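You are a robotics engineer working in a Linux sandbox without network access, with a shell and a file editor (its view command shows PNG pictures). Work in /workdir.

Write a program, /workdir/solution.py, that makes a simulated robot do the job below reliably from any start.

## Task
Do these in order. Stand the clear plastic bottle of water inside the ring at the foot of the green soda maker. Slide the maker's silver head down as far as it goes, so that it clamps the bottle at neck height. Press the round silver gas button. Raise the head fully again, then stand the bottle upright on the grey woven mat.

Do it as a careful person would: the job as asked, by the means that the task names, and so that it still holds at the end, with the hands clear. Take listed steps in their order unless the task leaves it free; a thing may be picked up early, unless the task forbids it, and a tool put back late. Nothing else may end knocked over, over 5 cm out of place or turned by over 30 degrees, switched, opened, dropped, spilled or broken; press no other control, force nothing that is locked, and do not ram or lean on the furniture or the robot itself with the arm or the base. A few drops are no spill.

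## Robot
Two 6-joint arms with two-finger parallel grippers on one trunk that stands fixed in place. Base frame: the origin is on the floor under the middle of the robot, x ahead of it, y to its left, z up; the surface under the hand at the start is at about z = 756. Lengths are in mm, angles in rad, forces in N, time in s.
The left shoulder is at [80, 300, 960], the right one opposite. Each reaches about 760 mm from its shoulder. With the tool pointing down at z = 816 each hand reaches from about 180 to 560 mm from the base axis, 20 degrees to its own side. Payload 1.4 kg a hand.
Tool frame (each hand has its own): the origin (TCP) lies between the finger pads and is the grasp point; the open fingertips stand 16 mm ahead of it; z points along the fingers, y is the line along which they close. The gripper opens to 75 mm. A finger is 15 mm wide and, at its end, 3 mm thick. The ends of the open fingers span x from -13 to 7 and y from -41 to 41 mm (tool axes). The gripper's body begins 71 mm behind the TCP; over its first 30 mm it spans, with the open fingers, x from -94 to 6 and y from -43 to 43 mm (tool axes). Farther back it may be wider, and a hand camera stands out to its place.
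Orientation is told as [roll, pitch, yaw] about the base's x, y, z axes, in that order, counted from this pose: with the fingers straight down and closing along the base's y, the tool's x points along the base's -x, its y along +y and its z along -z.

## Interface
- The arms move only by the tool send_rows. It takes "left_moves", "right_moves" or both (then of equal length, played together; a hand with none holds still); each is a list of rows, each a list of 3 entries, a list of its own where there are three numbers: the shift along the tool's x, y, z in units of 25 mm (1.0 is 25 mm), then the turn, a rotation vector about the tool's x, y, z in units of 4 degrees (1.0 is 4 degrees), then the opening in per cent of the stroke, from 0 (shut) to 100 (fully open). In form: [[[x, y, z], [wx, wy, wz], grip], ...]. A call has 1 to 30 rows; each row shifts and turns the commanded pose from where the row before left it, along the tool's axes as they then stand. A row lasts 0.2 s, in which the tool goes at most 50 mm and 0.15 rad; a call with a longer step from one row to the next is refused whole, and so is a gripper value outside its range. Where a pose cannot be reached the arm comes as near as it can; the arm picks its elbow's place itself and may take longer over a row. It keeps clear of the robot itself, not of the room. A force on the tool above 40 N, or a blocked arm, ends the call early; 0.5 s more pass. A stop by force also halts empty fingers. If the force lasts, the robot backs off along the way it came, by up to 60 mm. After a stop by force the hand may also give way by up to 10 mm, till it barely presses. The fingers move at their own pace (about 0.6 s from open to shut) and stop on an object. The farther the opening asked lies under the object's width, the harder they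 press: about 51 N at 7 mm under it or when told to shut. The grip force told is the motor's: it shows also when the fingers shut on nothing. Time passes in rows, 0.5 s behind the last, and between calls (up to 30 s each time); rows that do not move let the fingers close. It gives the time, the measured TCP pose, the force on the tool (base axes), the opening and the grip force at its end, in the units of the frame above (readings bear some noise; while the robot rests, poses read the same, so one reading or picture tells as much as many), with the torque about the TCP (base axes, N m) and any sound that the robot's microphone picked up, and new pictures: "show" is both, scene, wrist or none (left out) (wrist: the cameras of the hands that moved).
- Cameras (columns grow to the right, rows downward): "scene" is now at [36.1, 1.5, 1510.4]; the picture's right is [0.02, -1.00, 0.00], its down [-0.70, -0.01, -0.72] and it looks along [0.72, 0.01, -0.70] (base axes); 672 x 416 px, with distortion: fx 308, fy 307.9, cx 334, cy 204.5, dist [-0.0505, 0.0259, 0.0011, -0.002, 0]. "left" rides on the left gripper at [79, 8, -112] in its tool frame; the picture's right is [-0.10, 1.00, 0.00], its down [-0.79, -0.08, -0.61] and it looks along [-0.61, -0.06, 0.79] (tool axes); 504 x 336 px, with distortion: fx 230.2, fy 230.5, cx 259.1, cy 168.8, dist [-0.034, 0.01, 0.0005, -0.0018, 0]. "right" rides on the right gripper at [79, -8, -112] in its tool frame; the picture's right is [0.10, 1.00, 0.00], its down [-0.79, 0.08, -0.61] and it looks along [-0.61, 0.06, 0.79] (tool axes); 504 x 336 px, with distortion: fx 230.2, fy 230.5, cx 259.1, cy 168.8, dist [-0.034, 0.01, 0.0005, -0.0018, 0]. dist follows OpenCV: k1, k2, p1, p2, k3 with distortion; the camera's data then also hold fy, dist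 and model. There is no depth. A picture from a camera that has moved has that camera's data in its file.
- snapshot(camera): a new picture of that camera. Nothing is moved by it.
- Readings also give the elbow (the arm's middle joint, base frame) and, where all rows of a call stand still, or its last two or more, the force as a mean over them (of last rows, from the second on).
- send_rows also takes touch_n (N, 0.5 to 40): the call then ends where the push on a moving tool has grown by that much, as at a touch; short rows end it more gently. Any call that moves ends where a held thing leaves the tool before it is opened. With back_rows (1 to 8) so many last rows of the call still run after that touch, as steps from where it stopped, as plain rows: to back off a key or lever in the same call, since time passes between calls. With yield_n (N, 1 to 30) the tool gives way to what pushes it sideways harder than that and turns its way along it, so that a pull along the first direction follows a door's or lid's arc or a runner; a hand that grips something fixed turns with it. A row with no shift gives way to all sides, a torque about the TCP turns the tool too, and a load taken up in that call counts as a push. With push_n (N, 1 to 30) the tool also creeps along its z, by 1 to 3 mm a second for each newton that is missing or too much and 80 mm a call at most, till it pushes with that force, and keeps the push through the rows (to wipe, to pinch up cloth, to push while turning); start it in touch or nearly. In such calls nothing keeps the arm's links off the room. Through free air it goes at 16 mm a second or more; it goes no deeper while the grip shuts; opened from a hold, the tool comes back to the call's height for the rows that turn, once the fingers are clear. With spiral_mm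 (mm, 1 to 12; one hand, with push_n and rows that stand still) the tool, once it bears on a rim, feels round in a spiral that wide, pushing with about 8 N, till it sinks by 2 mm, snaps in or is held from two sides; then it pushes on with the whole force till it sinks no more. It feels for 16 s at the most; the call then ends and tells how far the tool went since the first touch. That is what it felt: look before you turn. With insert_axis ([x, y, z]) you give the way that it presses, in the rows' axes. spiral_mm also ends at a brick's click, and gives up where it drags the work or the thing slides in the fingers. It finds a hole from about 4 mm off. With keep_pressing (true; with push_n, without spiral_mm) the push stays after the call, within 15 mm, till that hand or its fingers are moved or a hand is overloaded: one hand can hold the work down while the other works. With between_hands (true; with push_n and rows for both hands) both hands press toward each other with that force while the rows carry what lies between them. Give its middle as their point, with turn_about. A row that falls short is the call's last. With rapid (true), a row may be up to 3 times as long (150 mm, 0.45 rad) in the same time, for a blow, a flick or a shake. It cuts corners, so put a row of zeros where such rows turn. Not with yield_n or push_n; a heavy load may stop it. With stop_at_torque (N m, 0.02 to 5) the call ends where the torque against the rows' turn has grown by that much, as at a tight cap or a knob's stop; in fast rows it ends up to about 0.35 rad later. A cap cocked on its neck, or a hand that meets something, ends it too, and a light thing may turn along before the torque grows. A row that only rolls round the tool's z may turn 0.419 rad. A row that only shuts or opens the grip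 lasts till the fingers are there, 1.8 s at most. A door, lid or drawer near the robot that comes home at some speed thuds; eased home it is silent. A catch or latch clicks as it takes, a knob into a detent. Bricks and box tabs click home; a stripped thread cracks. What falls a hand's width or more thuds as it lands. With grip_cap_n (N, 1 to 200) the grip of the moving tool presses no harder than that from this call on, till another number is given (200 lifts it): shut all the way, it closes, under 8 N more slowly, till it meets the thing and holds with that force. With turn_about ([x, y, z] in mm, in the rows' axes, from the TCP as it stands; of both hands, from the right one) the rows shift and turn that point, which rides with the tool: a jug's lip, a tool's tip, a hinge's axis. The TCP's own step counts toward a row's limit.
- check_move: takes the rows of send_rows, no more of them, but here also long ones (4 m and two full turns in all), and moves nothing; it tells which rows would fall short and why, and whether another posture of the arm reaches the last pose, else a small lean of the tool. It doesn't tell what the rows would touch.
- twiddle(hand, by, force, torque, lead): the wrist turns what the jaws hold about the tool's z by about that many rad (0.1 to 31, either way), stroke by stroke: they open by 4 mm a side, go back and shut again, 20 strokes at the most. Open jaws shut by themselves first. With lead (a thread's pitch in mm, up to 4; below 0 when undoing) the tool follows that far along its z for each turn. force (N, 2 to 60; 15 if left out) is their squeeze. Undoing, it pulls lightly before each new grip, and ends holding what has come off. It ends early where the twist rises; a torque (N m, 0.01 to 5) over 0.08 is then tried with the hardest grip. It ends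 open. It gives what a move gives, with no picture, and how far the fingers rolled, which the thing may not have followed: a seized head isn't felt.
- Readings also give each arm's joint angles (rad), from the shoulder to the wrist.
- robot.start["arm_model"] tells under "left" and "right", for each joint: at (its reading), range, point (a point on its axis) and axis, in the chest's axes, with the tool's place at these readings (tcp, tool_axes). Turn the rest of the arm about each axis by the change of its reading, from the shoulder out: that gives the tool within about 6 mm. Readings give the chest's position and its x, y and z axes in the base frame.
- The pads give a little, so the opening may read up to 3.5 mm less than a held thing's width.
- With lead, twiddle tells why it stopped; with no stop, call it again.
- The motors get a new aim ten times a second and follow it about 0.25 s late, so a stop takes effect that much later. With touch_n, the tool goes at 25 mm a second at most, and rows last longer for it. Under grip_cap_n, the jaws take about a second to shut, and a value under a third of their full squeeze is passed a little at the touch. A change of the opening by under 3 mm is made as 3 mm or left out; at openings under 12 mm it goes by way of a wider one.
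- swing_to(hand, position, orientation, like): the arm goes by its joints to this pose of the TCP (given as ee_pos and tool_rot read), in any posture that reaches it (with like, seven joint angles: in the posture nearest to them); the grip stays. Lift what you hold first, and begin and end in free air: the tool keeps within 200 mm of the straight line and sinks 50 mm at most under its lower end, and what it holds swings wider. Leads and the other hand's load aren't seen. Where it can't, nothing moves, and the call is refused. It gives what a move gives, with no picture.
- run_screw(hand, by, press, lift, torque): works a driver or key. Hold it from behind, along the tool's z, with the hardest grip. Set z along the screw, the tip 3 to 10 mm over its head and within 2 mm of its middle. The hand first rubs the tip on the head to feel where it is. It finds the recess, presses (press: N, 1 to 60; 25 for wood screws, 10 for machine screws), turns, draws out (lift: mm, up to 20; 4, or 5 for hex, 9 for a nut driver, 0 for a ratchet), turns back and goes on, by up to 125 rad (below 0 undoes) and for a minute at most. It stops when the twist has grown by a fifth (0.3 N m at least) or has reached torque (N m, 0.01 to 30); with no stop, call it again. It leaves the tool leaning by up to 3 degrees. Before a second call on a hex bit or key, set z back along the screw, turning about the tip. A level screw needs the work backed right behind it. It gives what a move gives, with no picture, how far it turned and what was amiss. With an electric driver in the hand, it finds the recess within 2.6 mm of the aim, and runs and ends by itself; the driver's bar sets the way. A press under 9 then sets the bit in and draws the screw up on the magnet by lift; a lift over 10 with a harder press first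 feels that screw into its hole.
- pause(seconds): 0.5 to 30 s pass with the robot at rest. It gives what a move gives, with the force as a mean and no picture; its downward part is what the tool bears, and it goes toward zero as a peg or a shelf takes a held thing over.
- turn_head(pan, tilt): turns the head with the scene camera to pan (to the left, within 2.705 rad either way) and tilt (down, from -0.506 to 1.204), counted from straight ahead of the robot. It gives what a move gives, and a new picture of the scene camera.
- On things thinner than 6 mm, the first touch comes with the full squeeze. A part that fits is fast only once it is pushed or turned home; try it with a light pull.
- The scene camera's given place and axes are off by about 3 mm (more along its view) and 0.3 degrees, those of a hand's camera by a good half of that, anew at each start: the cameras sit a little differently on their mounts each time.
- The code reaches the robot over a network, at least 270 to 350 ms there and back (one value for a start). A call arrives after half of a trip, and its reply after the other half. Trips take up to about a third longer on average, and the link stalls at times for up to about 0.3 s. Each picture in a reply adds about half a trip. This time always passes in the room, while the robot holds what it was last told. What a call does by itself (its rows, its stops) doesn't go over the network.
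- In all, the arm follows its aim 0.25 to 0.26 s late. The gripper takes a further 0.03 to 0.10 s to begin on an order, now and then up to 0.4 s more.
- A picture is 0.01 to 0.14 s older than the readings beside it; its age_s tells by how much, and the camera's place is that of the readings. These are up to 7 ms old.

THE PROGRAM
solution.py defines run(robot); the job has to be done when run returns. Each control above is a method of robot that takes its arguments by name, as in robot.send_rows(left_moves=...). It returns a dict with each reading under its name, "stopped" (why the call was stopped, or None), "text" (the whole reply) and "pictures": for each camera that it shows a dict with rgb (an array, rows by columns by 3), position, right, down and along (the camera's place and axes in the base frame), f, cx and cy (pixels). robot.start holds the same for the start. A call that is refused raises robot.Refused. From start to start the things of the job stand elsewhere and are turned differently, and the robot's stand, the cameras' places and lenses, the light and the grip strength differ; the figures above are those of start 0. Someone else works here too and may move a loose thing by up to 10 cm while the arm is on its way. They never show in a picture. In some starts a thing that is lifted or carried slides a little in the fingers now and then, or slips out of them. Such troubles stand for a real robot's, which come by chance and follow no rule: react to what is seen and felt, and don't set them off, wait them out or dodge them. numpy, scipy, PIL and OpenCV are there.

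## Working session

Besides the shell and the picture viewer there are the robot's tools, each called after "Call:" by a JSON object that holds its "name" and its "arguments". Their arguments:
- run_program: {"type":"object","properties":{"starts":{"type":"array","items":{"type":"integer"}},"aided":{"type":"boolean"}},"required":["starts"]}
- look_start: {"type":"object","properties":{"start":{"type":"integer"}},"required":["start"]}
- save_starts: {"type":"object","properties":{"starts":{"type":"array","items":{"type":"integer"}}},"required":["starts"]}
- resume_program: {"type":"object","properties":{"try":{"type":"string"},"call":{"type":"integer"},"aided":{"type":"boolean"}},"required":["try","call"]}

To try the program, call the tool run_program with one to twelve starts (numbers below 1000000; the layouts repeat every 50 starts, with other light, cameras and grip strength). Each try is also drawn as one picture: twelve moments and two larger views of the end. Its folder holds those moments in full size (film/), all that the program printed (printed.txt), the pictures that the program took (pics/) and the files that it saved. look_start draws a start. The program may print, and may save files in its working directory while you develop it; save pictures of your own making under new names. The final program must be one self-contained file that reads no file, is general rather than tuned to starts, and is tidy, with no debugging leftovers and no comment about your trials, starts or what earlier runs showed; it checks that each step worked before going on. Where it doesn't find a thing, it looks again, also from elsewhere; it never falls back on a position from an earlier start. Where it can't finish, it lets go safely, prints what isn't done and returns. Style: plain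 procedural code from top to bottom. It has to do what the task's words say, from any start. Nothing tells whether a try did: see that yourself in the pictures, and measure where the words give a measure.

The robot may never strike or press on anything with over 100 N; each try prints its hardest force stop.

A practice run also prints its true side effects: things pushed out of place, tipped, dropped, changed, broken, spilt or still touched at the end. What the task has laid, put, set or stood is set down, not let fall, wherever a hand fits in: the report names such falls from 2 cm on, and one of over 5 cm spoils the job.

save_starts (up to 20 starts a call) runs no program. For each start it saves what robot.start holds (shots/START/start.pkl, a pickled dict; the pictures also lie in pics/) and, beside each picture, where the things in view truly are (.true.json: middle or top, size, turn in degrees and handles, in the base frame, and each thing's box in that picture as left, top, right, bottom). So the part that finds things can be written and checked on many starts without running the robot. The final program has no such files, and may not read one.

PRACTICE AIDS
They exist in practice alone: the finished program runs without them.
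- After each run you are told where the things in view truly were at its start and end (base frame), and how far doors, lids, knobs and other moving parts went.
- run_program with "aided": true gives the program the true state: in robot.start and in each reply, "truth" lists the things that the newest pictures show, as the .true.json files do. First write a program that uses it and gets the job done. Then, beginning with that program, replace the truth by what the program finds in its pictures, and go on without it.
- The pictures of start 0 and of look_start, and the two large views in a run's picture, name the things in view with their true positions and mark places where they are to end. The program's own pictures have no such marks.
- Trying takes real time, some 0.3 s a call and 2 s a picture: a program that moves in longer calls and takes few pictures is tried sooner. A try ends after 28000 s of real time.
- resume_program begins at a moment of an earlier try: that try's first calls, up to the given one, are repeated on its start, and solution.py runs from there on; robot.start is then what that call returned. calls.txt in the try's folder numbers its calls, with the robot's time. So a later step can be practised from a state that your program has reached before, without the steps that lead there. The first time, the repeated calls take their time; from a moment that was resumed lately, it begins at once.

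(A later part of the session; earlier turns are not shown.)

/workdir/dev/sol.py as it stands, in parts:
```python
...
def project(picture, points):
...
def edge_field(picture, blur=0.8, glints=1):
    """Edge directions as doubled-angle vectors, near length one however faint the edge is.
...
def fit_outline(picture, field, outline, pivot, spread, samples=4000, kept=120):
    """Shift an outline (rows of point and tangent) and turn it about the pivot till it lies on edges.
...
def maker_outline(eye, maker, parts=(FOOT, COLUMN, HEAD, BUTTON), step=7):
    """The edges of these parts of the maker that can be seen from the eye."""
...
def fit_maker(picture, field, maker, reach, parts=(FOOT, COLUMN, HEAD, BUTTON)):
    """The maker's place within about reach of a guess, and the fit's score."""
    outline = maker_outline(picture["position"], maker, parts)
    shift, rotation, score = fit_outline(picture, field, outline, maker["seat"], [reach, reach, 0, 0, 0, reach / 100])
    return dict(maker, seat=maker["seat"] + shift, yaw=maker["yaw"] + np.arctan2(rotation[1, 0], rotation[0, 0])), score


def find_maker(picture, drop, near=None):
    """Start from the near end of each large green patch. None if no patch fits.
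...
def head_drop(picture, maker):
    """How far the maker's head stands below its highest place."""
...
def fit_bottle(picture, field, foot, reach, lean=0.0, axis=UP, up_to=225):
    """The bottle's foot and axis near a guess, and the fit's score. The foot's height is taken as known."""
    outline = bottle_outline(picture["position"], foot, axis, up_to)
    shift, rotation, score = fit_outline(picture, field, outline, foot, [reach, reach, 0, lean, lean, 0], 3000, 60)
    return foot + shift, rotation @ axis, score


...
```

Call:
{"name": "run_program", "arguments": {"starts": [881017,882014,883029,884012,885018,886031,887002,888023,889045,891005,892011,893044]}}

```text
start 881017: the program ran to its end; ended at 386 s after 190 calls; force stops 0; side effects: none; picture: runs/056_start881017/film.png
truly, at the start (base frame, mm): soda bottle middle [448.0, 69.0, 869.0], turned -93.0 degrees; soda maker bottle seat top [412.0, 313.0, 777.0], turned -45.0 degrees; soda maker head middle [421.0, 322.0, 1084.0], slid to 0.8 (shut 0.0, open 58.0); soda maker gas button middle [495.0, 396.0, 1151.0], slid to -0.0 (shut 0.0, open 3.0); woven table mat middle [174.0, 541.0, 758.0], its own corners [[116.0, 825.0, 758.0], [-109.0, 581.0, 760.0], [229.0, 267.0, 758.0], [453.0, 511.0, 759.0]], 100% lying open; soda maker middle [449.0, 350.0, 952.0], turned -45.0 degrees
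truly, at the end (base frame, mm): soda bottle middle [321.0, 478.0, 870.0], turned -88.0 degrees; soda maker bottle seat top [411.0, 313.0, 777.0], turned -45.0 degrees; soda maker head middle [420.0, 322.0, 1084.0], slid to 0.2 (shut 0.0, open 58.0); soda maker gas button middle [495.0, 396.0, 1151.0], slid to -0.0 (shut 0.0, open 3.0); woven table mat middle [174.0, 541.0, 758.0], its own corners [[116.0, 825.0, 758.0], [-109.0, 581.0, 760.0], [229.0, 267.0, 758.0], [453.0, 511.0, 759.0]], 100% lying open; soda maker middle [449.0, 350.0, 952.0], turned -45.0 degrees
truly, parts that move: soda maker head slides from 0 (shut) to 58 (open) mm: 0.8 at the start, 0 to 58 on the way, 0.2 at the end; soda maker gas button slides from 0 (shut) to 3 (open) mm: -0 at the start, -0 to 3 on the way, -0 at the end
Done: the water is fizzed and the bottle stands on the mat.

start 882014: the program ran to its end; ended at 297 s after 144 calls; force stops 0; side effects: none; picture: runs/056_start882014/film.png
truly, at the start (base frame, mm): soda bottle middle [386.0, -156.0, 869.0], turned 139.0 degrees; soda maker bottle seat top [512.0, -20.0, 777.0], turned -90.0 degrees; soda maker head middle [525.0, -20.0, 1084.0], slid to 0.8 (shut 0.0, open 58.0); soda maker gas button middle [630.0, -20.0, 1151.0], slid to -0.0 (shut 0.0, open 3.0); woven table mat middle [505.0, 310.0, 758.0], its own corners [[665.0, 552.0, 758.0], [334.0, 538.0, 760.0], [351.0, 77.0, 758.0], [682.0, 91.0, 759.0]], 100% lying open; soda maker middle [565.0, -20.0, 952.0], turned -90.0 degrees
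truly, at the end (base frame, mm): soda bottle middle [495.0, 318.0, 870.0], turned -151.0 degrees; soda maker bottle seat top [512.0, -20.0, 777.0], turned -90.0 degrees; soda maker head middle [525.0, -20.0, 1084.0], slid to 0.2 (shut 0.0, open 58.0); soda maker gas button middle [630.0, -20.0, 1151.0], slid to -0.0 (shut 0.0, open 3.0); woven table mat middle [505.0, 310.0, 758.0], its own corners [[665.0, 552.0, 758.0], [334.0, 538.0, 760.0], [351.0, 77.0, 758.0], [682.0, 91.0, 759.0]], 100% lying open
truly, parts that move: soda maker head slides from 0 (shut) to 58 (open) mm: 0.8 at the start, 0 to 58 on the way, 0.2 at the end; soda maker gas button slides from 0 (shut) to 3 (open) mm: -0 at the start, -0 to 3 on the way, -0 at the end
Done: the water is fizzed and the bottle stands on the mat.

start 883029: the program ran to its end; ended at 376 s after 170 calls; force stops 0; side effects: none; picture: runs/056_start883029/film.png
truly, at the start (base frame, mm): soda bottle middle [431.0, -144.0, 869.0], turned -60.0 degrees; soda maker bottle seat top [562.0, -120.0, 777.0], turned -90.0 degrees; soda maker head middle [575.0, -120.0, 1084.0], slid to 0.8 (shut 0.0, open 58.0); soda maker gas button middle [680.0, -120.0, 1151.0], slid to -0.0 (shut 0.0, open 3.0); woven table mat middle [555.0, 210.0, 758.0], its own corners [[715.0, 452.0, 758.0], [384.0, 438.0, 760.0], [401.0, -23.0, 758.0], [732.0, -9.0, 759.0]], 100% lying open; soda maker middle [615.0, -120.0, 952.0], turned -90.0 degrees
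truly, at the end (base frame, mm): soda bottle middle [536.0, 210.0, 870.0], turned -74.0 degrees; soda maker bottle seat top [563.0, -121.0, 777.0], turned -89.0 degrees; soda maker head middle [576.0, -121.0, 1084.0], slid to 0.3 (shut 0.0, open 58.0); soda maker gas button middle [681.0, -120.0, 1151.0], slid to -0.0 (shut 0.0, open 3.0); woven table mat middle [555.0, 210.0, 758.0], its own corners [[715.0, 452.0, 758.0], [384.0, 438.0, 760.0], [401.0, -23.0, 758.0], [732.0, -9.0, 759.0]], 100% lying open
truly, parts that move: soda maker head slides from 0 (shut) to 58 (open) mm: 0.8 at the start, 0 to 58 on the way, 0.3 at the end; soda maker gas button slides from 0 (shut) to 3 (open) mm: -0 at the start, -0 to 3 on the way, -0 at the end
Done: the water is fizzed and the bottle stands on the mat.

start 884012: the program ran to its end; ended at 317 s after 151 calls; force stops 0; side effects: none; picture: runs/056_start884012/film.png
truly, at the start (base frame, mm): soda bottle middle [488.0, -217.0, 869.0], turned -88.0 degrees; soda maker bottle seat top [562.0, -70.0, 777.0], turned -90.0 degrees; soda maker head middle [575.0, -70.0, 1084.0], slid to 0.8 (shut 0.0, open 58.0); soda maker gas button middle [680.0, -70.0, 1151.0], slid to -0.0 (shut 0.0, open 3.0); woven table mat middle [555.0, 260.0, 758.0], its own corners [[715.0, 502.0, 758.0], [384.0, 488.0, 760.0], [401.0, 27.0, 758.0], [732.0, 41.0, 759.0]], 100% lying open; soda maker middle [615.0, -70.0, 952.0], turned -90.0 degrees
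truly, at the end (base frame, mm): soda bottle middle [559.0, 261.0, 870.0], turned -24.0 degrees; soda maker bottle seat top [562.0, -70.0, 777.0], turned -90.0 degrees; soda maker head middle [575.0, -70.0, 1084.0], slid to 0.1 (shut 0.0, open 58.0); soda maker gas button middle [680.0, -70.0, 1151.0], slid to -0.0 (shut 0.0, open 3.0); woven table mat middle [555.0, 260.0, 758.0], its own corners [[715.0, 502.0, 758.0], [384.0, 488.0, 760.0], [401.0, 27.0, 758.0], [732.0, 41.0, 759.0]], 100% lying open
truly, parts that move: soda maker head slides from 0 (shut) to 58 (open) mm: 0.8 at the start, -0 to 58 on the way, 0.1 at the end; soda maker gas button slides from 0 (shut) to 3 (open) mm: -0 at the start, -0 to 3 on the way, -0 at the end
Done: the water is fizzed and the bottle stands on the mat.

start 885018: the program ran to its end; ended at 308 s after 153 calls; force stops 0; side effects: none; picture: runs/056_start885018/film.png
truly, at the start (base frame, mm): soda bottle middle [491.0, -302.0, 869.0], turned -129.0 degrees; soda maker bottle seat top [562.0, -70.0, 777.0], turned -90.0 degrees; soda maker head middle [575.0, -70.0, 1084.0], slid to 0.8 (shut 0.0, open 58.0); soda maker gas button middle [680.0, -70.0, 1151.0], slid to -0.0 (shut 0.0, open 3.0); woven table mat middle [555.0, 260.0, 758.0], its own corners [[715.0, 502.0, 758.0], [384.0, 488.0, 760.0], [401.0, 27.0, 758.0], [732.0, 41.0, 759.0]], 100% lying open; soda maker middle [615.0, -70.0, 952.0], turned -90.0 degrees
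truly, at the end (base frame, mm): soda bottle middle [539.0, 256.0, 870.0], turned -62.0 degrees; soda maker bottle seat top [562.0, -70.0, 777.0], turned -90.0 degrees; soda maker head middle [575.0, -70.0, 1084.0], slid to 0.2 (shut 0.0, open 58.0); soda maker gas button middle [680.0, -70.0, 1151.0], slid to -0.0 (shut 0.0, open 3.0); woven table mat middle [555.0, 260.0, 758.0], its own corners [[715.0, 502.0, 758.0], [384.0, 488.0, 760.0], [401.0, 27.0, 758.0], [732.0, 41.0, 759.0]], 100% lying open
truly, parts that move: soda maker head slides from 0 (shut) to 58 (open) mm: 0.8 at the start, 0 to 58 on the way, 0.2 at the end; soda maker gas button slides from 0 (shut) to 3 (open) mm: -0 at the start, -0 to 3 on the way, -0 at the end
Done: the water is fizzed and the bottle stands on the mat.

start 886031: the program ran to its end; ended at 309 s after 142 calls; force stops 0; side effects: none; picture: runs/056_start886031/film.png
truly, at the start (base frame, mm): soda bottle middle [425.0, -247.0, 869.0], turned 166.0 degrees; soda maker bottle seat top [512.0, -120.0, 777.0], turned -90.0 degrees; soda maker head middle [525.0, -120.0, 1084.0], slid to 0.8 (shut 0.0, open 58.0); soda maker gas button middle [630.0, -120.0, 1151.0], slid to -0.0 (shut 0.0, open 3.0); woven table mat middle [505.0, 210.0, 758.0], its own corners [[665.0, 452.0, 758.0], [334.0, 438.0, 760.0], [351.0, -23.0, 758.0], [682.0, -9.0, 759.0]], 100% lying open; soda maker middle [565.0, -120.0, 952.0], turned -90.0 degrees
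truly, at the end (base frame, mm): soda bottle middle [493.0, 209.0, 870.0], turned -145.0 degrees; soda maker bottle seat top [512.0, -120.0, 777.0], turned -90.0 degrees; soda maker head middle [525.0, -120.0, 1084.0], slid to 0.2 (shut 0.0, open 58.0); soda maker gas button middle [630.0, -120.0, 1151.0], slid to -0.0 (shut 0.0, open 3.0); woven table mat middle [505.0, 210.0, 758.0], its own corners [[665.0, 452.0, 758.0], [334.0, 438.0, 760.0], [351.0, -23.0, 758.0], [682.0, -9.0, 759.0]], 100% lying open
truly, parts that move: soda maker head slides from 0 (shut) to 58 (open) mm: 0.8 at the start, 0 to 58 on the way, 0.2 at the end; soda maker gas button slides from 0 (shut) to 3 (open) mm: -0 at the start, -0 to 3 on the way, -0 at the end
Done: the water is fizzed and the bottle stands on the mat.

start 887002: the program ran to its end; ended at 312 s after 151 calls; force stops 0; side effects: none; picture: runs/056_start887002/film.png
truly, at the start (base frame, mm): soda bottle middle [386.0, -144.0, 869.0], turned 102.0 degrees; soda maker bottle seat top [512.0, -70.0, 777.0], turned -90.0 degrees; soda maker head middle [525.0, -70.0, 1084.0], slid to 0.8 (shut 0.0, open 58.0); soda maker gas button middle [630.0, -70.0, 1151.0], slid to -0.0 (shut 0.0, open 3.0); woven table mat middle [505.0, 260.0, 758.0], its own corners [[665.0, 502.0, 758.0], [334.0, 488.0, 760.0], [351.0, 27.0, 758.0], [682.0, 41.0, 759.0]], 100% lying open; soda maker middle [565.0, -70.0, 952.0], turned -90.0 degrees
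truly, at the end (base frame, mm): soda bottle middle [499.0, 258.0, 870.0], turned 146.0 degrees; soda maker bottle seat top [512.0, -70.0, 777.0], turned -90.0 degrees; soda maker head middle [525.0, -70.0, 1084.0], slid to 0.2 (shut 0.0, open 58.0); soda maker gas button middle [630.0, -70.0, 1151.0], slid to -0.0 (shut 0.0, open 3.0); woven table mat middle [505.0, 260.0, 758.0], its own corners [[665.0, 502.0, 758.0], [334.0, 488.0, 760.0], [351.0, 27.0, 758.0], [682.0, 41.0, 759.0]], 100% lying open
truly, parts that move: soda maker head slides from 0 (shut) to 58 (open) mm: 0.8 at the start, 0 to 58 on the way, 0.2 at the end; soda maker gas button slides from 0 (shut) to 3 (open) mm: -0 at the start, -0 to 3 on the way, -0 at the end
Done: the water is fizzed and the bottle stands on the mat.

start 888023: the program ran to its end; ended at 299 s after 147 calls; force stops 0; side effects: none; picture: runs/056_start888023/film.png
truly, at the start (base frame, mm): soda bottle middle [490.0, -291.0, 869.0], turned -7.0 degrees; soda maker bottle seat top [562.0, -70.0, 777.0], turned -90.0 degrees; soda maker head middle [575.0, -70.0, 1084.0], slid to 0.8 (shut 0.0, open 58.0); soda maker gas button middle [680.0, -70.0, 1151.0], slid to -0.0 (shut 0.0, open 3.0); woven table mat middle [555.0, 260.0, 758.0], its own corners [[715.0, 502.0, 758.0], [384.0, 488.0, 760.0], [401.0, 27.0, 758.0], [732.0, 41.0, 759.0]], 100% lying open; soda maker middle [615.0, -70.0, 952.0], turned -90.0 degrees
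truly, at the end (base frame, mm): soda bottle middle [571.0, 260.0, 870.0], turned 76.0 degrees; soda maker bottle seat top [562.0, -70.0, 777.0], turned -90.0 degrees; soda maker head middle [575.0, -70.0, 1084.0], slid to 0.2 (shut 0.0, open 58.0); soda maker gas button middle [680.0, -70.0, 1151.0], slid to -0.0 (shut 0.0, open 3.0); woven table mat middle [555.0, 260.0, 758.0], its own corners [[715.0, 502.0, 758.0], [384.0, 488.0, 760.0], [401.0, 27.0, 758.0], [732.0, 41.0, 759.0]], 100% lying open
truly, parts that move: soda maker head slides from 0 (shut) to 58 (open) mm: 0.8 at the start, 0 to 58 on the way, 0.2 at the end; soda maker gas button slides from 0 (shut) to 3 (open) mm: -0 at the start, -0 to 3 on the way, -0 at the end
Done: the water is fizzed and the bottle stands on the mat.

start 889045: the program ran to its end; ended at 377 s after 175 calls; force stops 0; side effects: none; picture: runs/056_start889045/film.png
truly, at the start (base frame, mm): soda bottle middle [382.0, -351.0, 869.0], turned 87.0 degrees; soda maker bottle seat top [512.0, -120.0, 777.0], turned -90.0 degrees; soda maker head middle [525.0, -120.0, 1084.0], slid to 0.8 (shut 0.0, open 58.0); soda maker gas button middle [630.0, -120.0, 1151.0], slid to -0.0 (shut 0.0, open 3.0); woven table mat middle [505.0, 210.0, 758.0], its own corners [[665.0, 452.0, 758.0], [334.0, 438.0, 760.0], [351.0, -23.0, 758.0], [682.0, -9.0, 759.0]], 100% lying open; soda maker middle [565.0, -120.0, 952.0], turned -90.0 degrees
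truly, at the end (base frame, mm): soda bottle middle [511.0, 228.0, 870.0], turned 147.0 degrees; soda maker bottle seat top [512.0, -120.0, 777.0], turned -90.0 degrees; soda maker head middle [525.0, -120.0, 1084.0], slid to 0.2 (shut 0.0, open 58.0); soda maker gas button middle [630.0, -120.0, 1151.0], slid to -0.0 (shut 0.0, open 3.0); woven table mat middle [505.0, 210.0, 758.0], its own corners [[665.0, 452.0, 758.0], [334.0, 438.0, 760.0], [351.0, -23.0, 758.0], [682.0, -9.0, 759.0]], 100% lying open
truly, parts that move: soda maker head slides from 0 (shut) to 58 (open) mm: 0.8 at the start, 0 to 58 on the way, 0.2 at the end; soda maker gas button slides from 0 (shut) to 3 (open) mm: -0 at the start, -0 to 3 on the way, -0 at the end
Done: the water is fizzed and the bottle stands on the mat.

start 891005: the program ran to its end; ended at 315 s after 147 calls; force stops 0; side effects: none; picture: runs/056_start891005/film.png
truly, at the start (base frame, mm): soda bottle middle [376.0, -157.0, 869.0], turned 177.0 degrees; soda maker bottle seat top [512.0, -70.0, 777.0], turned -90.0 degrees; soda maker head middle [525.0, -70.0, 1084.0], slid to 0.8 (shut 0.0, open 58.0); soda maker gas button middle [630.0, -70.0, 1151.0], slid to -0.0 (shut 0.0, open 3.0); woven table mat middle [505.0, 260.0, 758.0], its own corners [[665.0, 502.0, 758.0], [334.0, 488.0, 760.0], [351.0, 27.0, 758.0], [682.0, 41.0, 759.0]], 100% lying open; soda maker middle [565.0, -70.0, 952.0], turned -90.0 degrees
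truly, at the end (base frame, mm): soda bottle middle [546.0, 197.0, 870.0], turned -142.0 degrees; soda maker bottle seat top [512.0, -70.0, 777.0], turned -90.0 degrees; soda maker head middle [525.0, -70.0, 1084.0], slid to 0.2 (shut 0.0, open 58.0); soda maker gas button middle [630.0, -70.0, 1151.0], slid to -0.0 (shut 0.0, open 3.0); woven table mat middle [505.0, 260.0, 758.0], its own corners [[665.0, 502.0, 758.0], [334.0, 488.0, 760.0], [351.0, 27.0, 758.0], [682.0, 41.0, 759.0]], 100% lying open
truly, parts that move: soda maker head slides from 0 (shut) to 58 (open) mm: 0.8 at the start, 0 to 58 on the way, 0.2 at the end; soda maker gas button slides from 0 (shut) to 3 (open) mm: -0 at the start, -0 to 3 on the way, -0 at the end
Done: the water is fizzed and the bottle stands on the mat.

start 892011: the program ran to its end; ended at 321 s after 152 calls; force stops 0; side effects: none; picture: runs/056_start892011/film.png
truly, at the start (base frame, mm): soda bottle middle [528.0, -300.0, 869.0], turned 173.0 degrees; soda maker bottle seat top [562.0, -120.0, 777.0], turned -90.0 degrees; soda maker head middle [575.0, -120.0, 1084.0], slid to 0.8 (shut 0.0, open 58.0); soda maker gas button middle [680.0, -120.0, 1151.0], slid to -0.0 (shut 0.0, open 3.0); woven table mat middle [555.0, 210.0, 758.0], its own corners [[715.0, 452.0, 758.0], [384.0, 438.0, 760.0], [401.0, -23.0, 758.0], [732.0, -9.0, 759.0]], 100% lying open
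truly, at the end (base frame, mm): soda bottle middle [545.0, 208.0, 870.0], turned -133.0 degrees; soda maker bottle seat top [562.0, -120.0, 777.0], turned -90.0 degrees; soda maker head middle [575.0, -120.0, 1084.0], slid to 0.2 (shut 0.0, open 58.0); soda maker gas button middle [680.0, -120.0, 1151.0], slid to -0.0 (shut 0.0, open 3.0); woven table mat middle [555.0, 210.0, 758.0], its own corners [[715.0, 452.0, 758.0], [384.0, 438.0, 760.0], [401.0, -23.0, 758.0], [732.0, -9.0, 759.0]], 100% lying open
truly, parts that move: soda maker head slides from 0 (shut) to 58 (open) mm: 0.8 at the start, 0 to 58 on the way, 0.2 at the end; soda maker gas button slides from 0 (shut) to 3 (open) mm: -0 at the start, -0 to 3 on the way, -0 at the end
Done: the water is fizzed and the bottle stands on the mat.

start 893044: the program ran to its end; ended at 315 s after 144 calls; force stops 0; side effects: none; picture: runs/056_start893044/film.png
truly, at the start (base frame, mm): soda bottle middle [435.0, -272.0, 869.0], turned -74.0 degrees; soda maker bottle seat top [512.0, -70.0, 777.0], turned -90.0 degrees; soda maker head middle [525.0, -70.0, 1084.0], slid to 0.8 (shut 0.0, open 58.0); soda maker gas button middle [630.0, -70.0, 1151.0], slid to -0.0 (shut 0.0, open 3.0); woven table mat middle [505.0, 260.0, 758.0], its own corners [[665.0, 502.0, 758.0], [334.0, 488.0, 760.0], [351.0, 27.0, 758.0], [682.0, 41.0, 759.0]], 100% lying open; soda maker middle [565.0, -70.0, 952.0], turned -90.0 degrees
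truly, at the end (base frame, mm): soda bottle middle [518.0, 259.0, 870.0], turned -10.0 degrees; soda maker bottle seat top [512.0, -70.0, 777.0], turned -90.0 degrees; soda maker head middle [525.0, -70.0, 1084.0], slid to 0.2 (shut 0.0, open 58.0); soda maker gas button middle [630.0, -70.0, 1151.0], slid to -0.0 (shut 0.0, open 3.0); woven table mat middle [505.0, 260.0, 758.0], its own corners [[665.0, 502.0, 758.0], [334.0, 488.0, 760.0], [351.0, 27.0, 758.0], [682.0, 41.0, 759.0]], 100% lying open
truly, parts that move: soda maker head slides from 0 (shut) to 58 (open) mm: 0.8 at the start, 0 to 58 on the way, 0.2 at the end; soda maker gas button slides from 0 (shut) to 3 (open) mm: -0 at the start, -0 to 3 on the way, -0 at the end
Done: the water is fizzed and the bottle stands on the mat.
```

```bash
cd /workdir/dev; cat z52.py; python z52.py 56
```

```text
# per try: the program's scene pictures with the head down, and the last one; bottle's offset from the ring's middle
import sys,glob,json,cv2,numpy as np,re
sys.path.insert(0,'/workdir/dev')
import sol
tiles=[]
for f in sorted(glob.glob(f'/workdir/runs/{int(sys.argv[1]):03d}_start*'),key=lambda f:int(f.split('start')[1])):
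    def load(p):
        j=json.load(open(p[:-4]+'.json')); d={k:(np.array(v) if isinstance(v,list) else v) for k,v in j.items()}
        d.setdefault('f',d.get('fx')); d['rgb']=cv2.imread(p)[...,::-1].copy(); return d
    ps=sorted(glob.glob(f+'/pics/*_scene.png')); 
    m=None
    for p in ps[1:4]:
        m=sol.find_maker(load(p),0)
        if m: break
    down=None
    for p in ps[6:]:
        P=load(p)
        if sol.head_drop(P,m)>50: down=P; break
    F=sol.edge_field(down); m2,s=sol.fit_maker(down,F,dict(m,drop=58),5); foot,ax,bs=sol.fit_bottle(down,F,m2['seat'],6,0.04,sol.UP,195)
    print(f[14:],'bottle-seat',(foot-m2['seat'])[:2].round(1),'tilt %.1f'%np.degrees(np.arccos(ax[2])),'scores %.2f %.2f'%(s,bs))
    u,v=sol.project(down,(m['seat']+[40,0,170])[None])[0].astype(int); pad=cv2.copyMakeBorder(down['rgb'],200,200,200,200,0)
    a=cv2.resize(pad[v+200-105:v+200+95,u+200-50:u+200+50],None,fx=1.6,fy=1.6,interpolation=cv2.INTER_CUBIC)
    last=load(ps[-1])['rgb']; b=cv2.resize(last[40:300,226:446],(270,320),interpolation=cv2.INTER_CUBIC)
    t=np.hstack([a,b])[...,::-1].copy(); cv2.putText(t,f.split('start')[1],(3,14),0,0.55,(0,255,255),2); tiles.append(t)
while len(tiles)%4: tiles.append(tiles[0]*0)
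cv2.imwrite('/workdir/v/a.png',np.vstack([np.hstack(tiles[k:k+4]) for k in range(0,len(tiles),4)]))
056_start881017 bottle-seat [-0.3 -2.1] tilt 1.3 scores 0.51 0.52
056_start882014 bottle-seat [1.  2.3] tilt 3.2 scores 0.53 0.47
056_start883029 bottle-seat [-4.1  0.1] tilt 0.7 scores 0.49 0.49
056_start884012 bottle-seat [2.2 4.8] tilt 1.6 scores 0.52 0.53
Traceback (most recent call last):
  File "/workdir/dev/z52.py", line 19, in <module>
    F=sol.edge_field(down); m2,s=sol.fit_maker(down,F,dict(m,drop=58),5); foot,ax,bs=sol.fit_bottle(down,F,m2['seat'],6,0.04,sol.UP,195)
  File "/workdir/dev/sol.py", line 112, in edge_field
    red, green, blue = picture["rgb"].astype(np.float32).transpose(2, 0, 1)
                       ~~~~~~~^^^^^^^
TypeError: 'NoneType' object is not subscriptable
```

View /workdir/v/a.png

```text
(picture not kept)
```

View /workdir/runs/056_start883029/film.png

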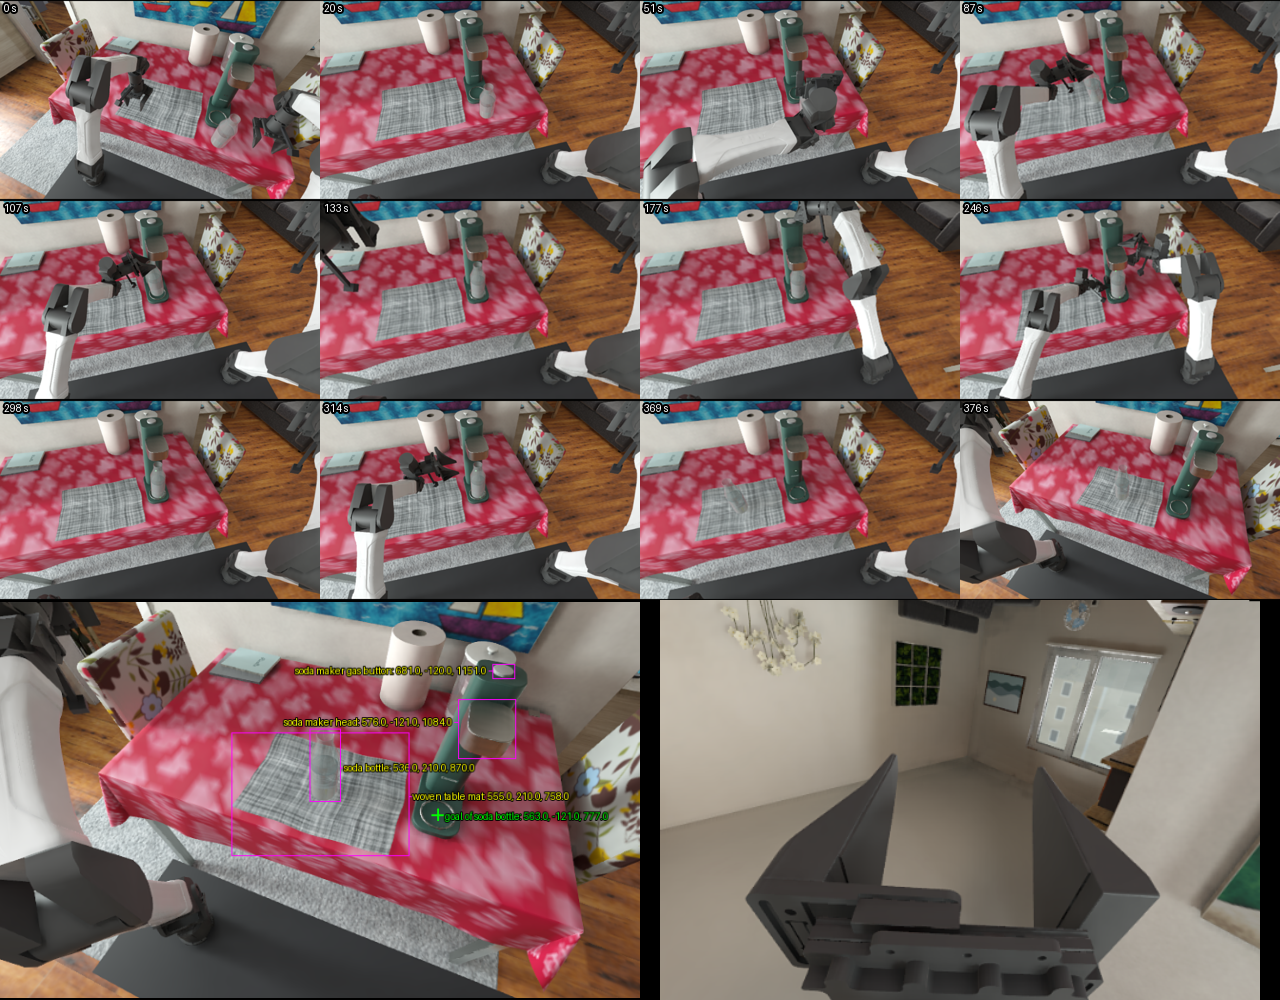

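```bash
cd /workdir/dev; cat > z86.py <<'E'
import sys,glob,json,cv2,numpy as np
import sol
from multiprocessing import Pool
def one(f):
    rise=0
    def load(p):
        j=json.load(open(p[:-4]+'.json')); d={k:(np.array(v) if isinstance(v,list) else v) for k,v in j.items()}
        d.setdefault('f',d.get('fx')); d['rgb']=cv2.imread(p)[...,::-1].copy(); d['position']=d['position']+sol.UP*rise; return d
    ps=sorted(glob.glob(f+'/pics/*_scene.png'))
    for i,p in enumerate(ps[1:5],1):
        m=sol.find_maker(load(p),0)
        if m: break
    P=load(ps[i+1]); sh=sol.fit_outline(P,sol.edge_field(P),sol.maker_outline(P['position'],m),m['seat'],[7,4,5,0,0,.03],10000)[0]
    rise=-sh[2]; m=dict(m,seat=m['seat']+sh*[1,1,0])
    drops=[sol.head_drop(load(p),m) for p in ps[6:]]
    ks=[k for k,d in enumerate(drops) if d>50]
    down=load(ps[6+ks[0]])
    F=sol.edge_field(down); m2,s=sol.fit_maker(down,F,dict(m,drop=58),5); foot,ax,bs=sol.fit_bottle(down,F,m2['seat'],6,0.04,sol.UP,195)
    txt=f"{f[14:]} rise {rise:.1f} drop {drops[ks[0]]:.0f} ({len(ks)} pics) bottle-seat {(foot-m2['seat'])[:2].round(1)} tilt {np.degrees(np.arccos(ax[2])):.1f} scores {s:.2f} {bs:.2f}"
    u,v=sol.project(down,(m['seat']+[40,0,170])[None])[0].astype(int); pad=cv2.copyMakeBorder(down['rgb'],200,200,200,200,0)
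    a=cv2.resize(pad[v+200-105:v+200+95,u+200-50:u+200+50],None,fx=2,fy=2,interpolation=cv2.INTER_CUBIC)
    last=load(ps[-1])['rgb']; b=cv2.resize(last[40:300,246:426],(277,400),interpolation=cv2.INTER_CUBIC)
    t=np.hstack([a,b])[...,::-1].copy(); cv2.putText(t,f.split('start')[1],(3,14),0,0.55,(0,255,255),2)
    return txt,t
if __name__=='__main__':
    tiles=[]
    for txt,t in Pool(2).imap(one,sorted(glob.glob(f'/workdir/runs/{int(sys.argv[1]):03d}_start*'),key=lambda f:int(f.split('start')[1]))):
        print(txt,flush=True); tiles.append(t)
    while len(tiles)%4: tiles.append(tiles[0]*0)
    cv2.imwrite(f'/workdir/v/sheet{sys.argv[1]}.png',np.vstack([np.hstack(tiles[k:k+4]) for k in range(0,len(tiles),4)]))
E
python z86.py 56
```

```text
056_start881017 rise 0.2 drop 58 (3 pics) bottle-seat [-0.4 -2.3] tilt 1.3 scores 0.51 0.52
056_start882014 rise 0.6 drop 59 (3 pics) bottle-seat [0.6 2.2] tilt 3.3 scores 0.53 0.47
056_start883029 rise -1.2 drop 57 (3 pics) bottle-seat [-3.5  0.1] tilt 1.0 scores 0.50 0.50
056_start884012 rise -0.0 drop 59 (3 pics) bottle-seat [2.2 4.8] tilt 1.6 scores 0.52 0.53
056_start885018 rise 7.9 drop 56 (3 pics) bottle-seat [-0.   2.4] tilt 1.0 scores 0.52 0.53
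056_start886031 rise 5.0 drop 57 (3 pics) bottle-seat [2.3 5.6] tilt 1.6 scores 0.54 0.54
056_start887002 rise -1.1 drop 58 (3 pics) bottle-seat [-1.5  1.1] tilt 1.4 scores 0.53 0.55
056_start888023 rise 6.4 drop 57 (3 pics) bottle-seat [ 2.8 -0.7] tilt 1.3 scores 0.55 0.58
056_start889045 rise 4.9 drop 57 (3 pics) bottle-seat [-1.6 -2. ] tilt 1.7 scores 0.53 0.58
056_start891005 rise 3.3 drop 58 (3 pics) bottle-seat [-1.9  2.4] tilt 1.1 scores 0.51 0.48
056_start892011 rise 5.6 drop 58 (3 pics) bottle-seat [3.1 4.3] tilt 1.5 scores 0.53 0.58
056_start893044 rise 0.8 drop 58 (3 pics) bottle-seat [3.9 4.3] tilt 1.6 scores 0.52 0.51
```

View /workdir/v/sheet56.png

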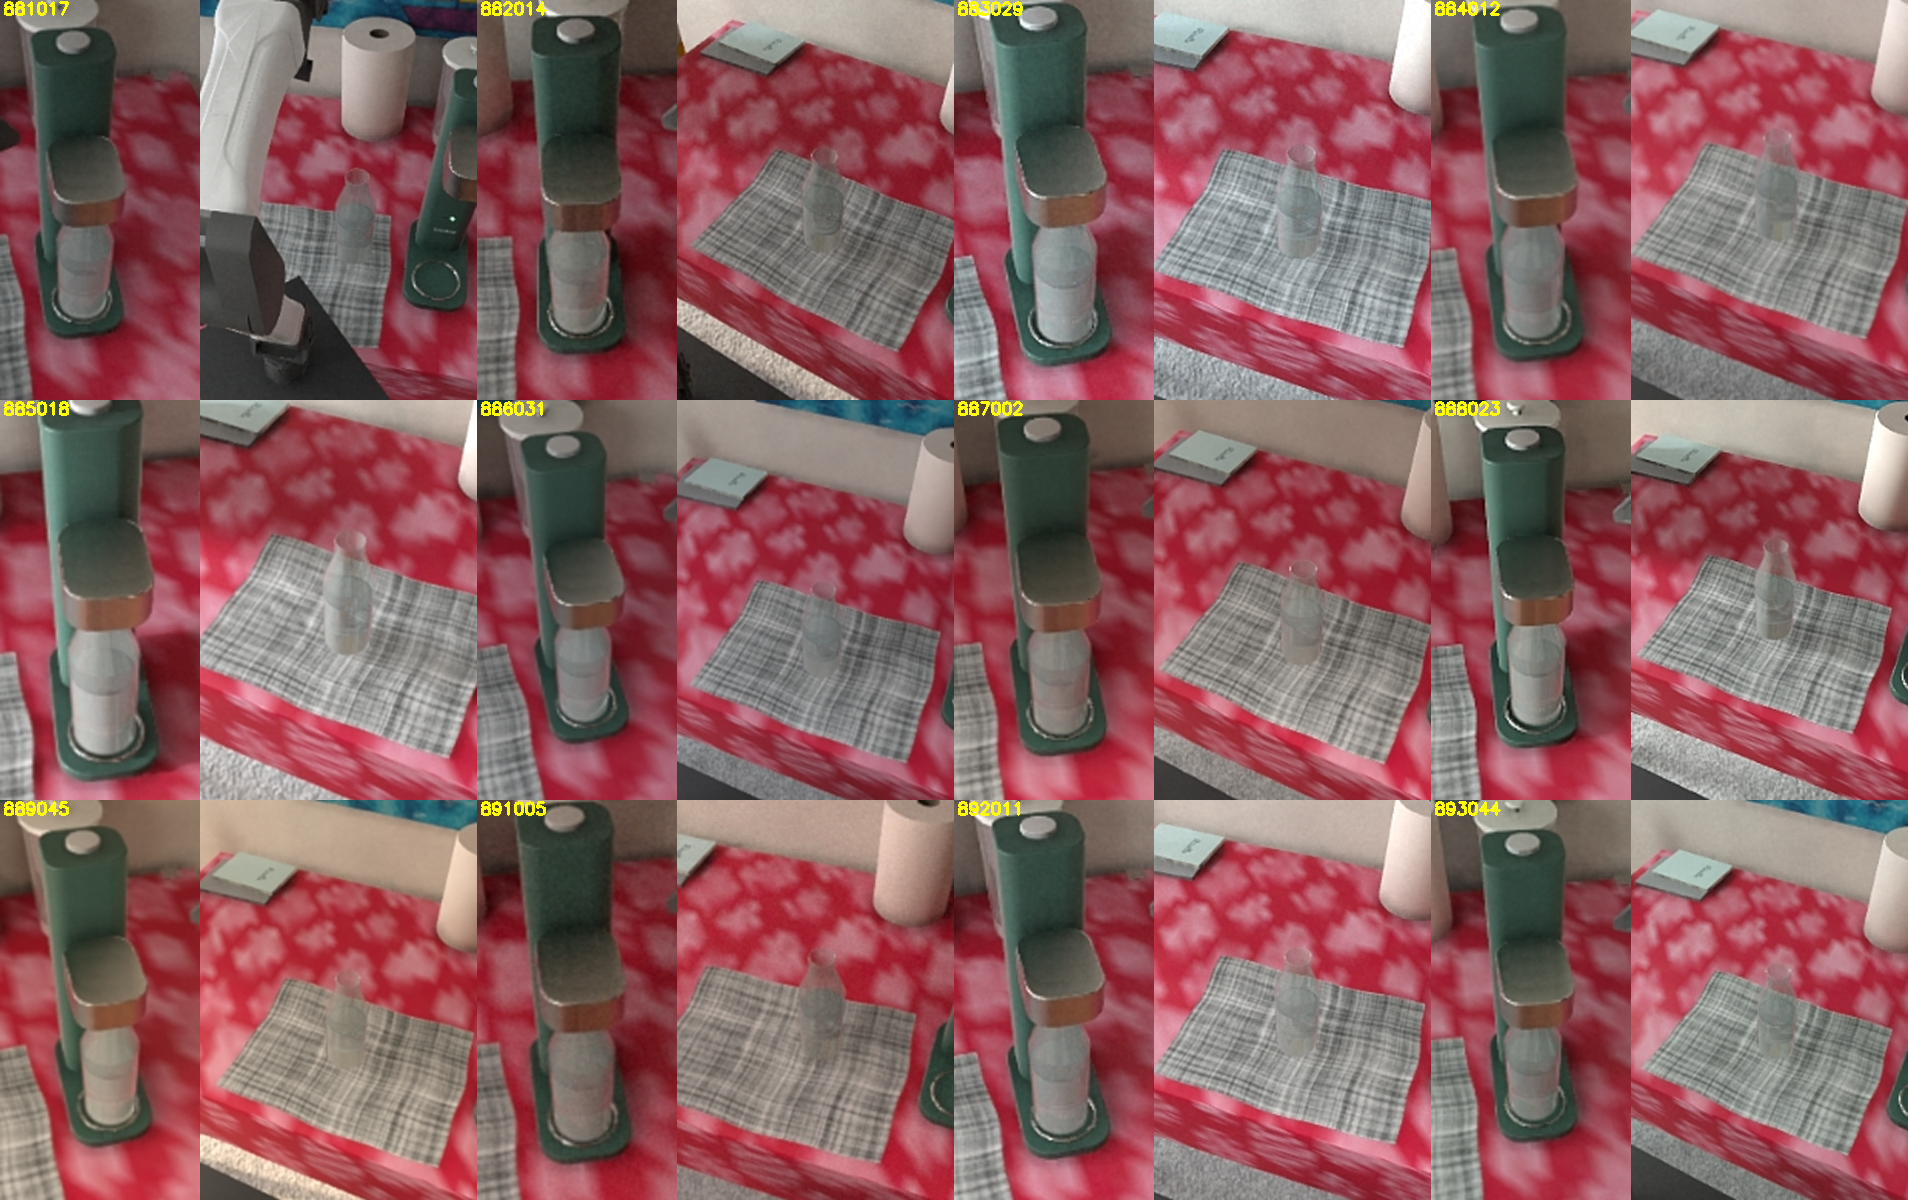

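```bash
cd /workdir/dev; cat > z87.py <<'E'
import sys,glob,json,cv2,numpy as np,sol
f='/workdir/runs/056_start882014'
def load(p):
    j=json.load(open(p[:-4]+'.json')); d={k:(np.array(v) if isinstance(v,list) else v) for k,v in j.items()}
    d.setdefault('f',d.get('fx')); d['rgb']=cv2.imread(p)[...,::-1].copy(); return d
ps=sorted(glob.glob(f+'/pics/*_scene.png')); m=sol.find_maker(load(ps[2]),0); T=[]
for p in ps[10:-2]:
    P=load(p); F=sol.edge_field(P); d=sol.head_drop(P,m)
    foot,ax,bs=sol.fit_bottle(P,F,m['seat'],6,0.04,sol.UP,195); f2,a2,b2=sol.fit_bottle(P,F,m['seat'],6,0.04); f3,_,b3=sol.fit_bottle(P,F,m['seat'],6,0,sol.UP,195)
    print(p[-13:],'drop %.0f'%d,(foot-m['seat'])[:2].round(1),np.degrees(ax[:2]).round(1),'%.2f'%bs,'| whole',np.degrees(a2[:2]).round(1),'%.2f'%b2,'| upright',(f3-m['seat'])[:2].round(1),'%.2f'%b3)
E
python z87.py; cd /workdir; md5sum solution.py; grep -c Trouble runs/056_*/printed.txt
```

```text
044_scene.png drop 3 [ 7.1 -4.2] [-2.7 -3.8] 0.41 | whole [ 0.9 -6.1] 0.29 | upright [-10.5  -8. ] 0.35
046_scene.png drop 2 [12.2 -1.3] [-2.3 -3.8] 0.42 | whole [-1.1 -5.1] 0.29 | upright [11.3 -3.2] 0.34
049_scene.png drop 2 [ 2.4 -1.2] [-3.8 -4.4] 0.39 | whole [-1.2 -5.7] 0.34 | upright [-12.6  -8.1] 0.31
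055_scene.png drop 2 [0.3 2.2] [-0.2 -0.1] 0.52 | whole [-0.1 -0. ] 0.45 | upright [0.  1.9] 0.52
056_scene.png drop 2 [0.3 2.2] [-0.1 -0.1] 0.53 | whole [-0.2  0. ] 0.45 | upright [0.2 2.1] 0.52
058_scene.png drop 2 [0.4 2.5] [-0.2 -0.1] 0.53 | whole [-0.4 -0.2] 0.46 | upright [0.1 2.3] 0.53
071_scene.png drop 58 [1.7 1.7] [-3.2  0.7] 0.47 | whole [-6.   0.7] 0.39 | upright [-0.3  2.2] 0.46
072_scene.png drop 58 [1.7 1.7] [-3.2  0.7] 0.48 | whole [-5.9  0.9] 0.39 | upright [-0.2  2.1] 0.46
084_scene.png drop 59 [1.9 2.2] [-3.   0.4] 0.48 | whole [-6.   1.3] 0.39 | upright [0.4 2.4] 0.46
125_scene.png drop 1 [0.4 2.4] [-0.3 -0.2] 0.51 | whole [-0.4 -0.2] 0.45 | upright [0.2 2.1] 0.51
128_scene.png drop 1 [1.1 2.3] [-0.1 -0. ] 0.52 | whole [-0.4  0.1] 0.45 | upright [0.9 2.3] 0.52
129_scene.png drop 1 [0.3 7.2] [-0.3 -0.2] 0.54 | whole [-0.2 -0.2] 0.48 | upright [0.1 6.8] 0.54
130_scene.png drop 2 [0.4 1.8] [0. 0.] 0.50 | whole [-0.2  0.2] 0.44 | upright [0.4 1.8] 0.50
131_scene.png drop 2 [0.6 1.8] [-0. -0.] 0.50 | whole [-0.3  0.2] 0.44 | upright [0.5 1.8] 0.50
134_scene.png drop 2 [0.6 1.9] [-0.  -0.1] 0.50 | whole [-0.3  0.1] 0.44 | upright [0.5 1.8] 0.50
137_scene.png drop 2 [0.5 1.8] [0. 0.] 0.50 | whole [-0.2  0.1] 0.44 | upright [0.4 1.8] 0.50
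653c12cfdf02c388b3a2ac7dbdfd836d  solution.py
runs/056_start881017/printed.txt:0
runs/056_start882014/printed.txt:0
runs/056_start883029/printed.txt:0
runs/056_start884012/printed.txt:0
runs/056_start885018/printed.txt:0
runs/056_start886031/printed.txt:0
runs/056_start887002/printed.txt:0
runs/056_start888023/printed.txt:0
runs/056_start889045/printed.txt:0
runs/056_start891005/printed.txt:0
runs/056_start892011/printed.txt:0
runs/056_start893044/printed.txt:0
```

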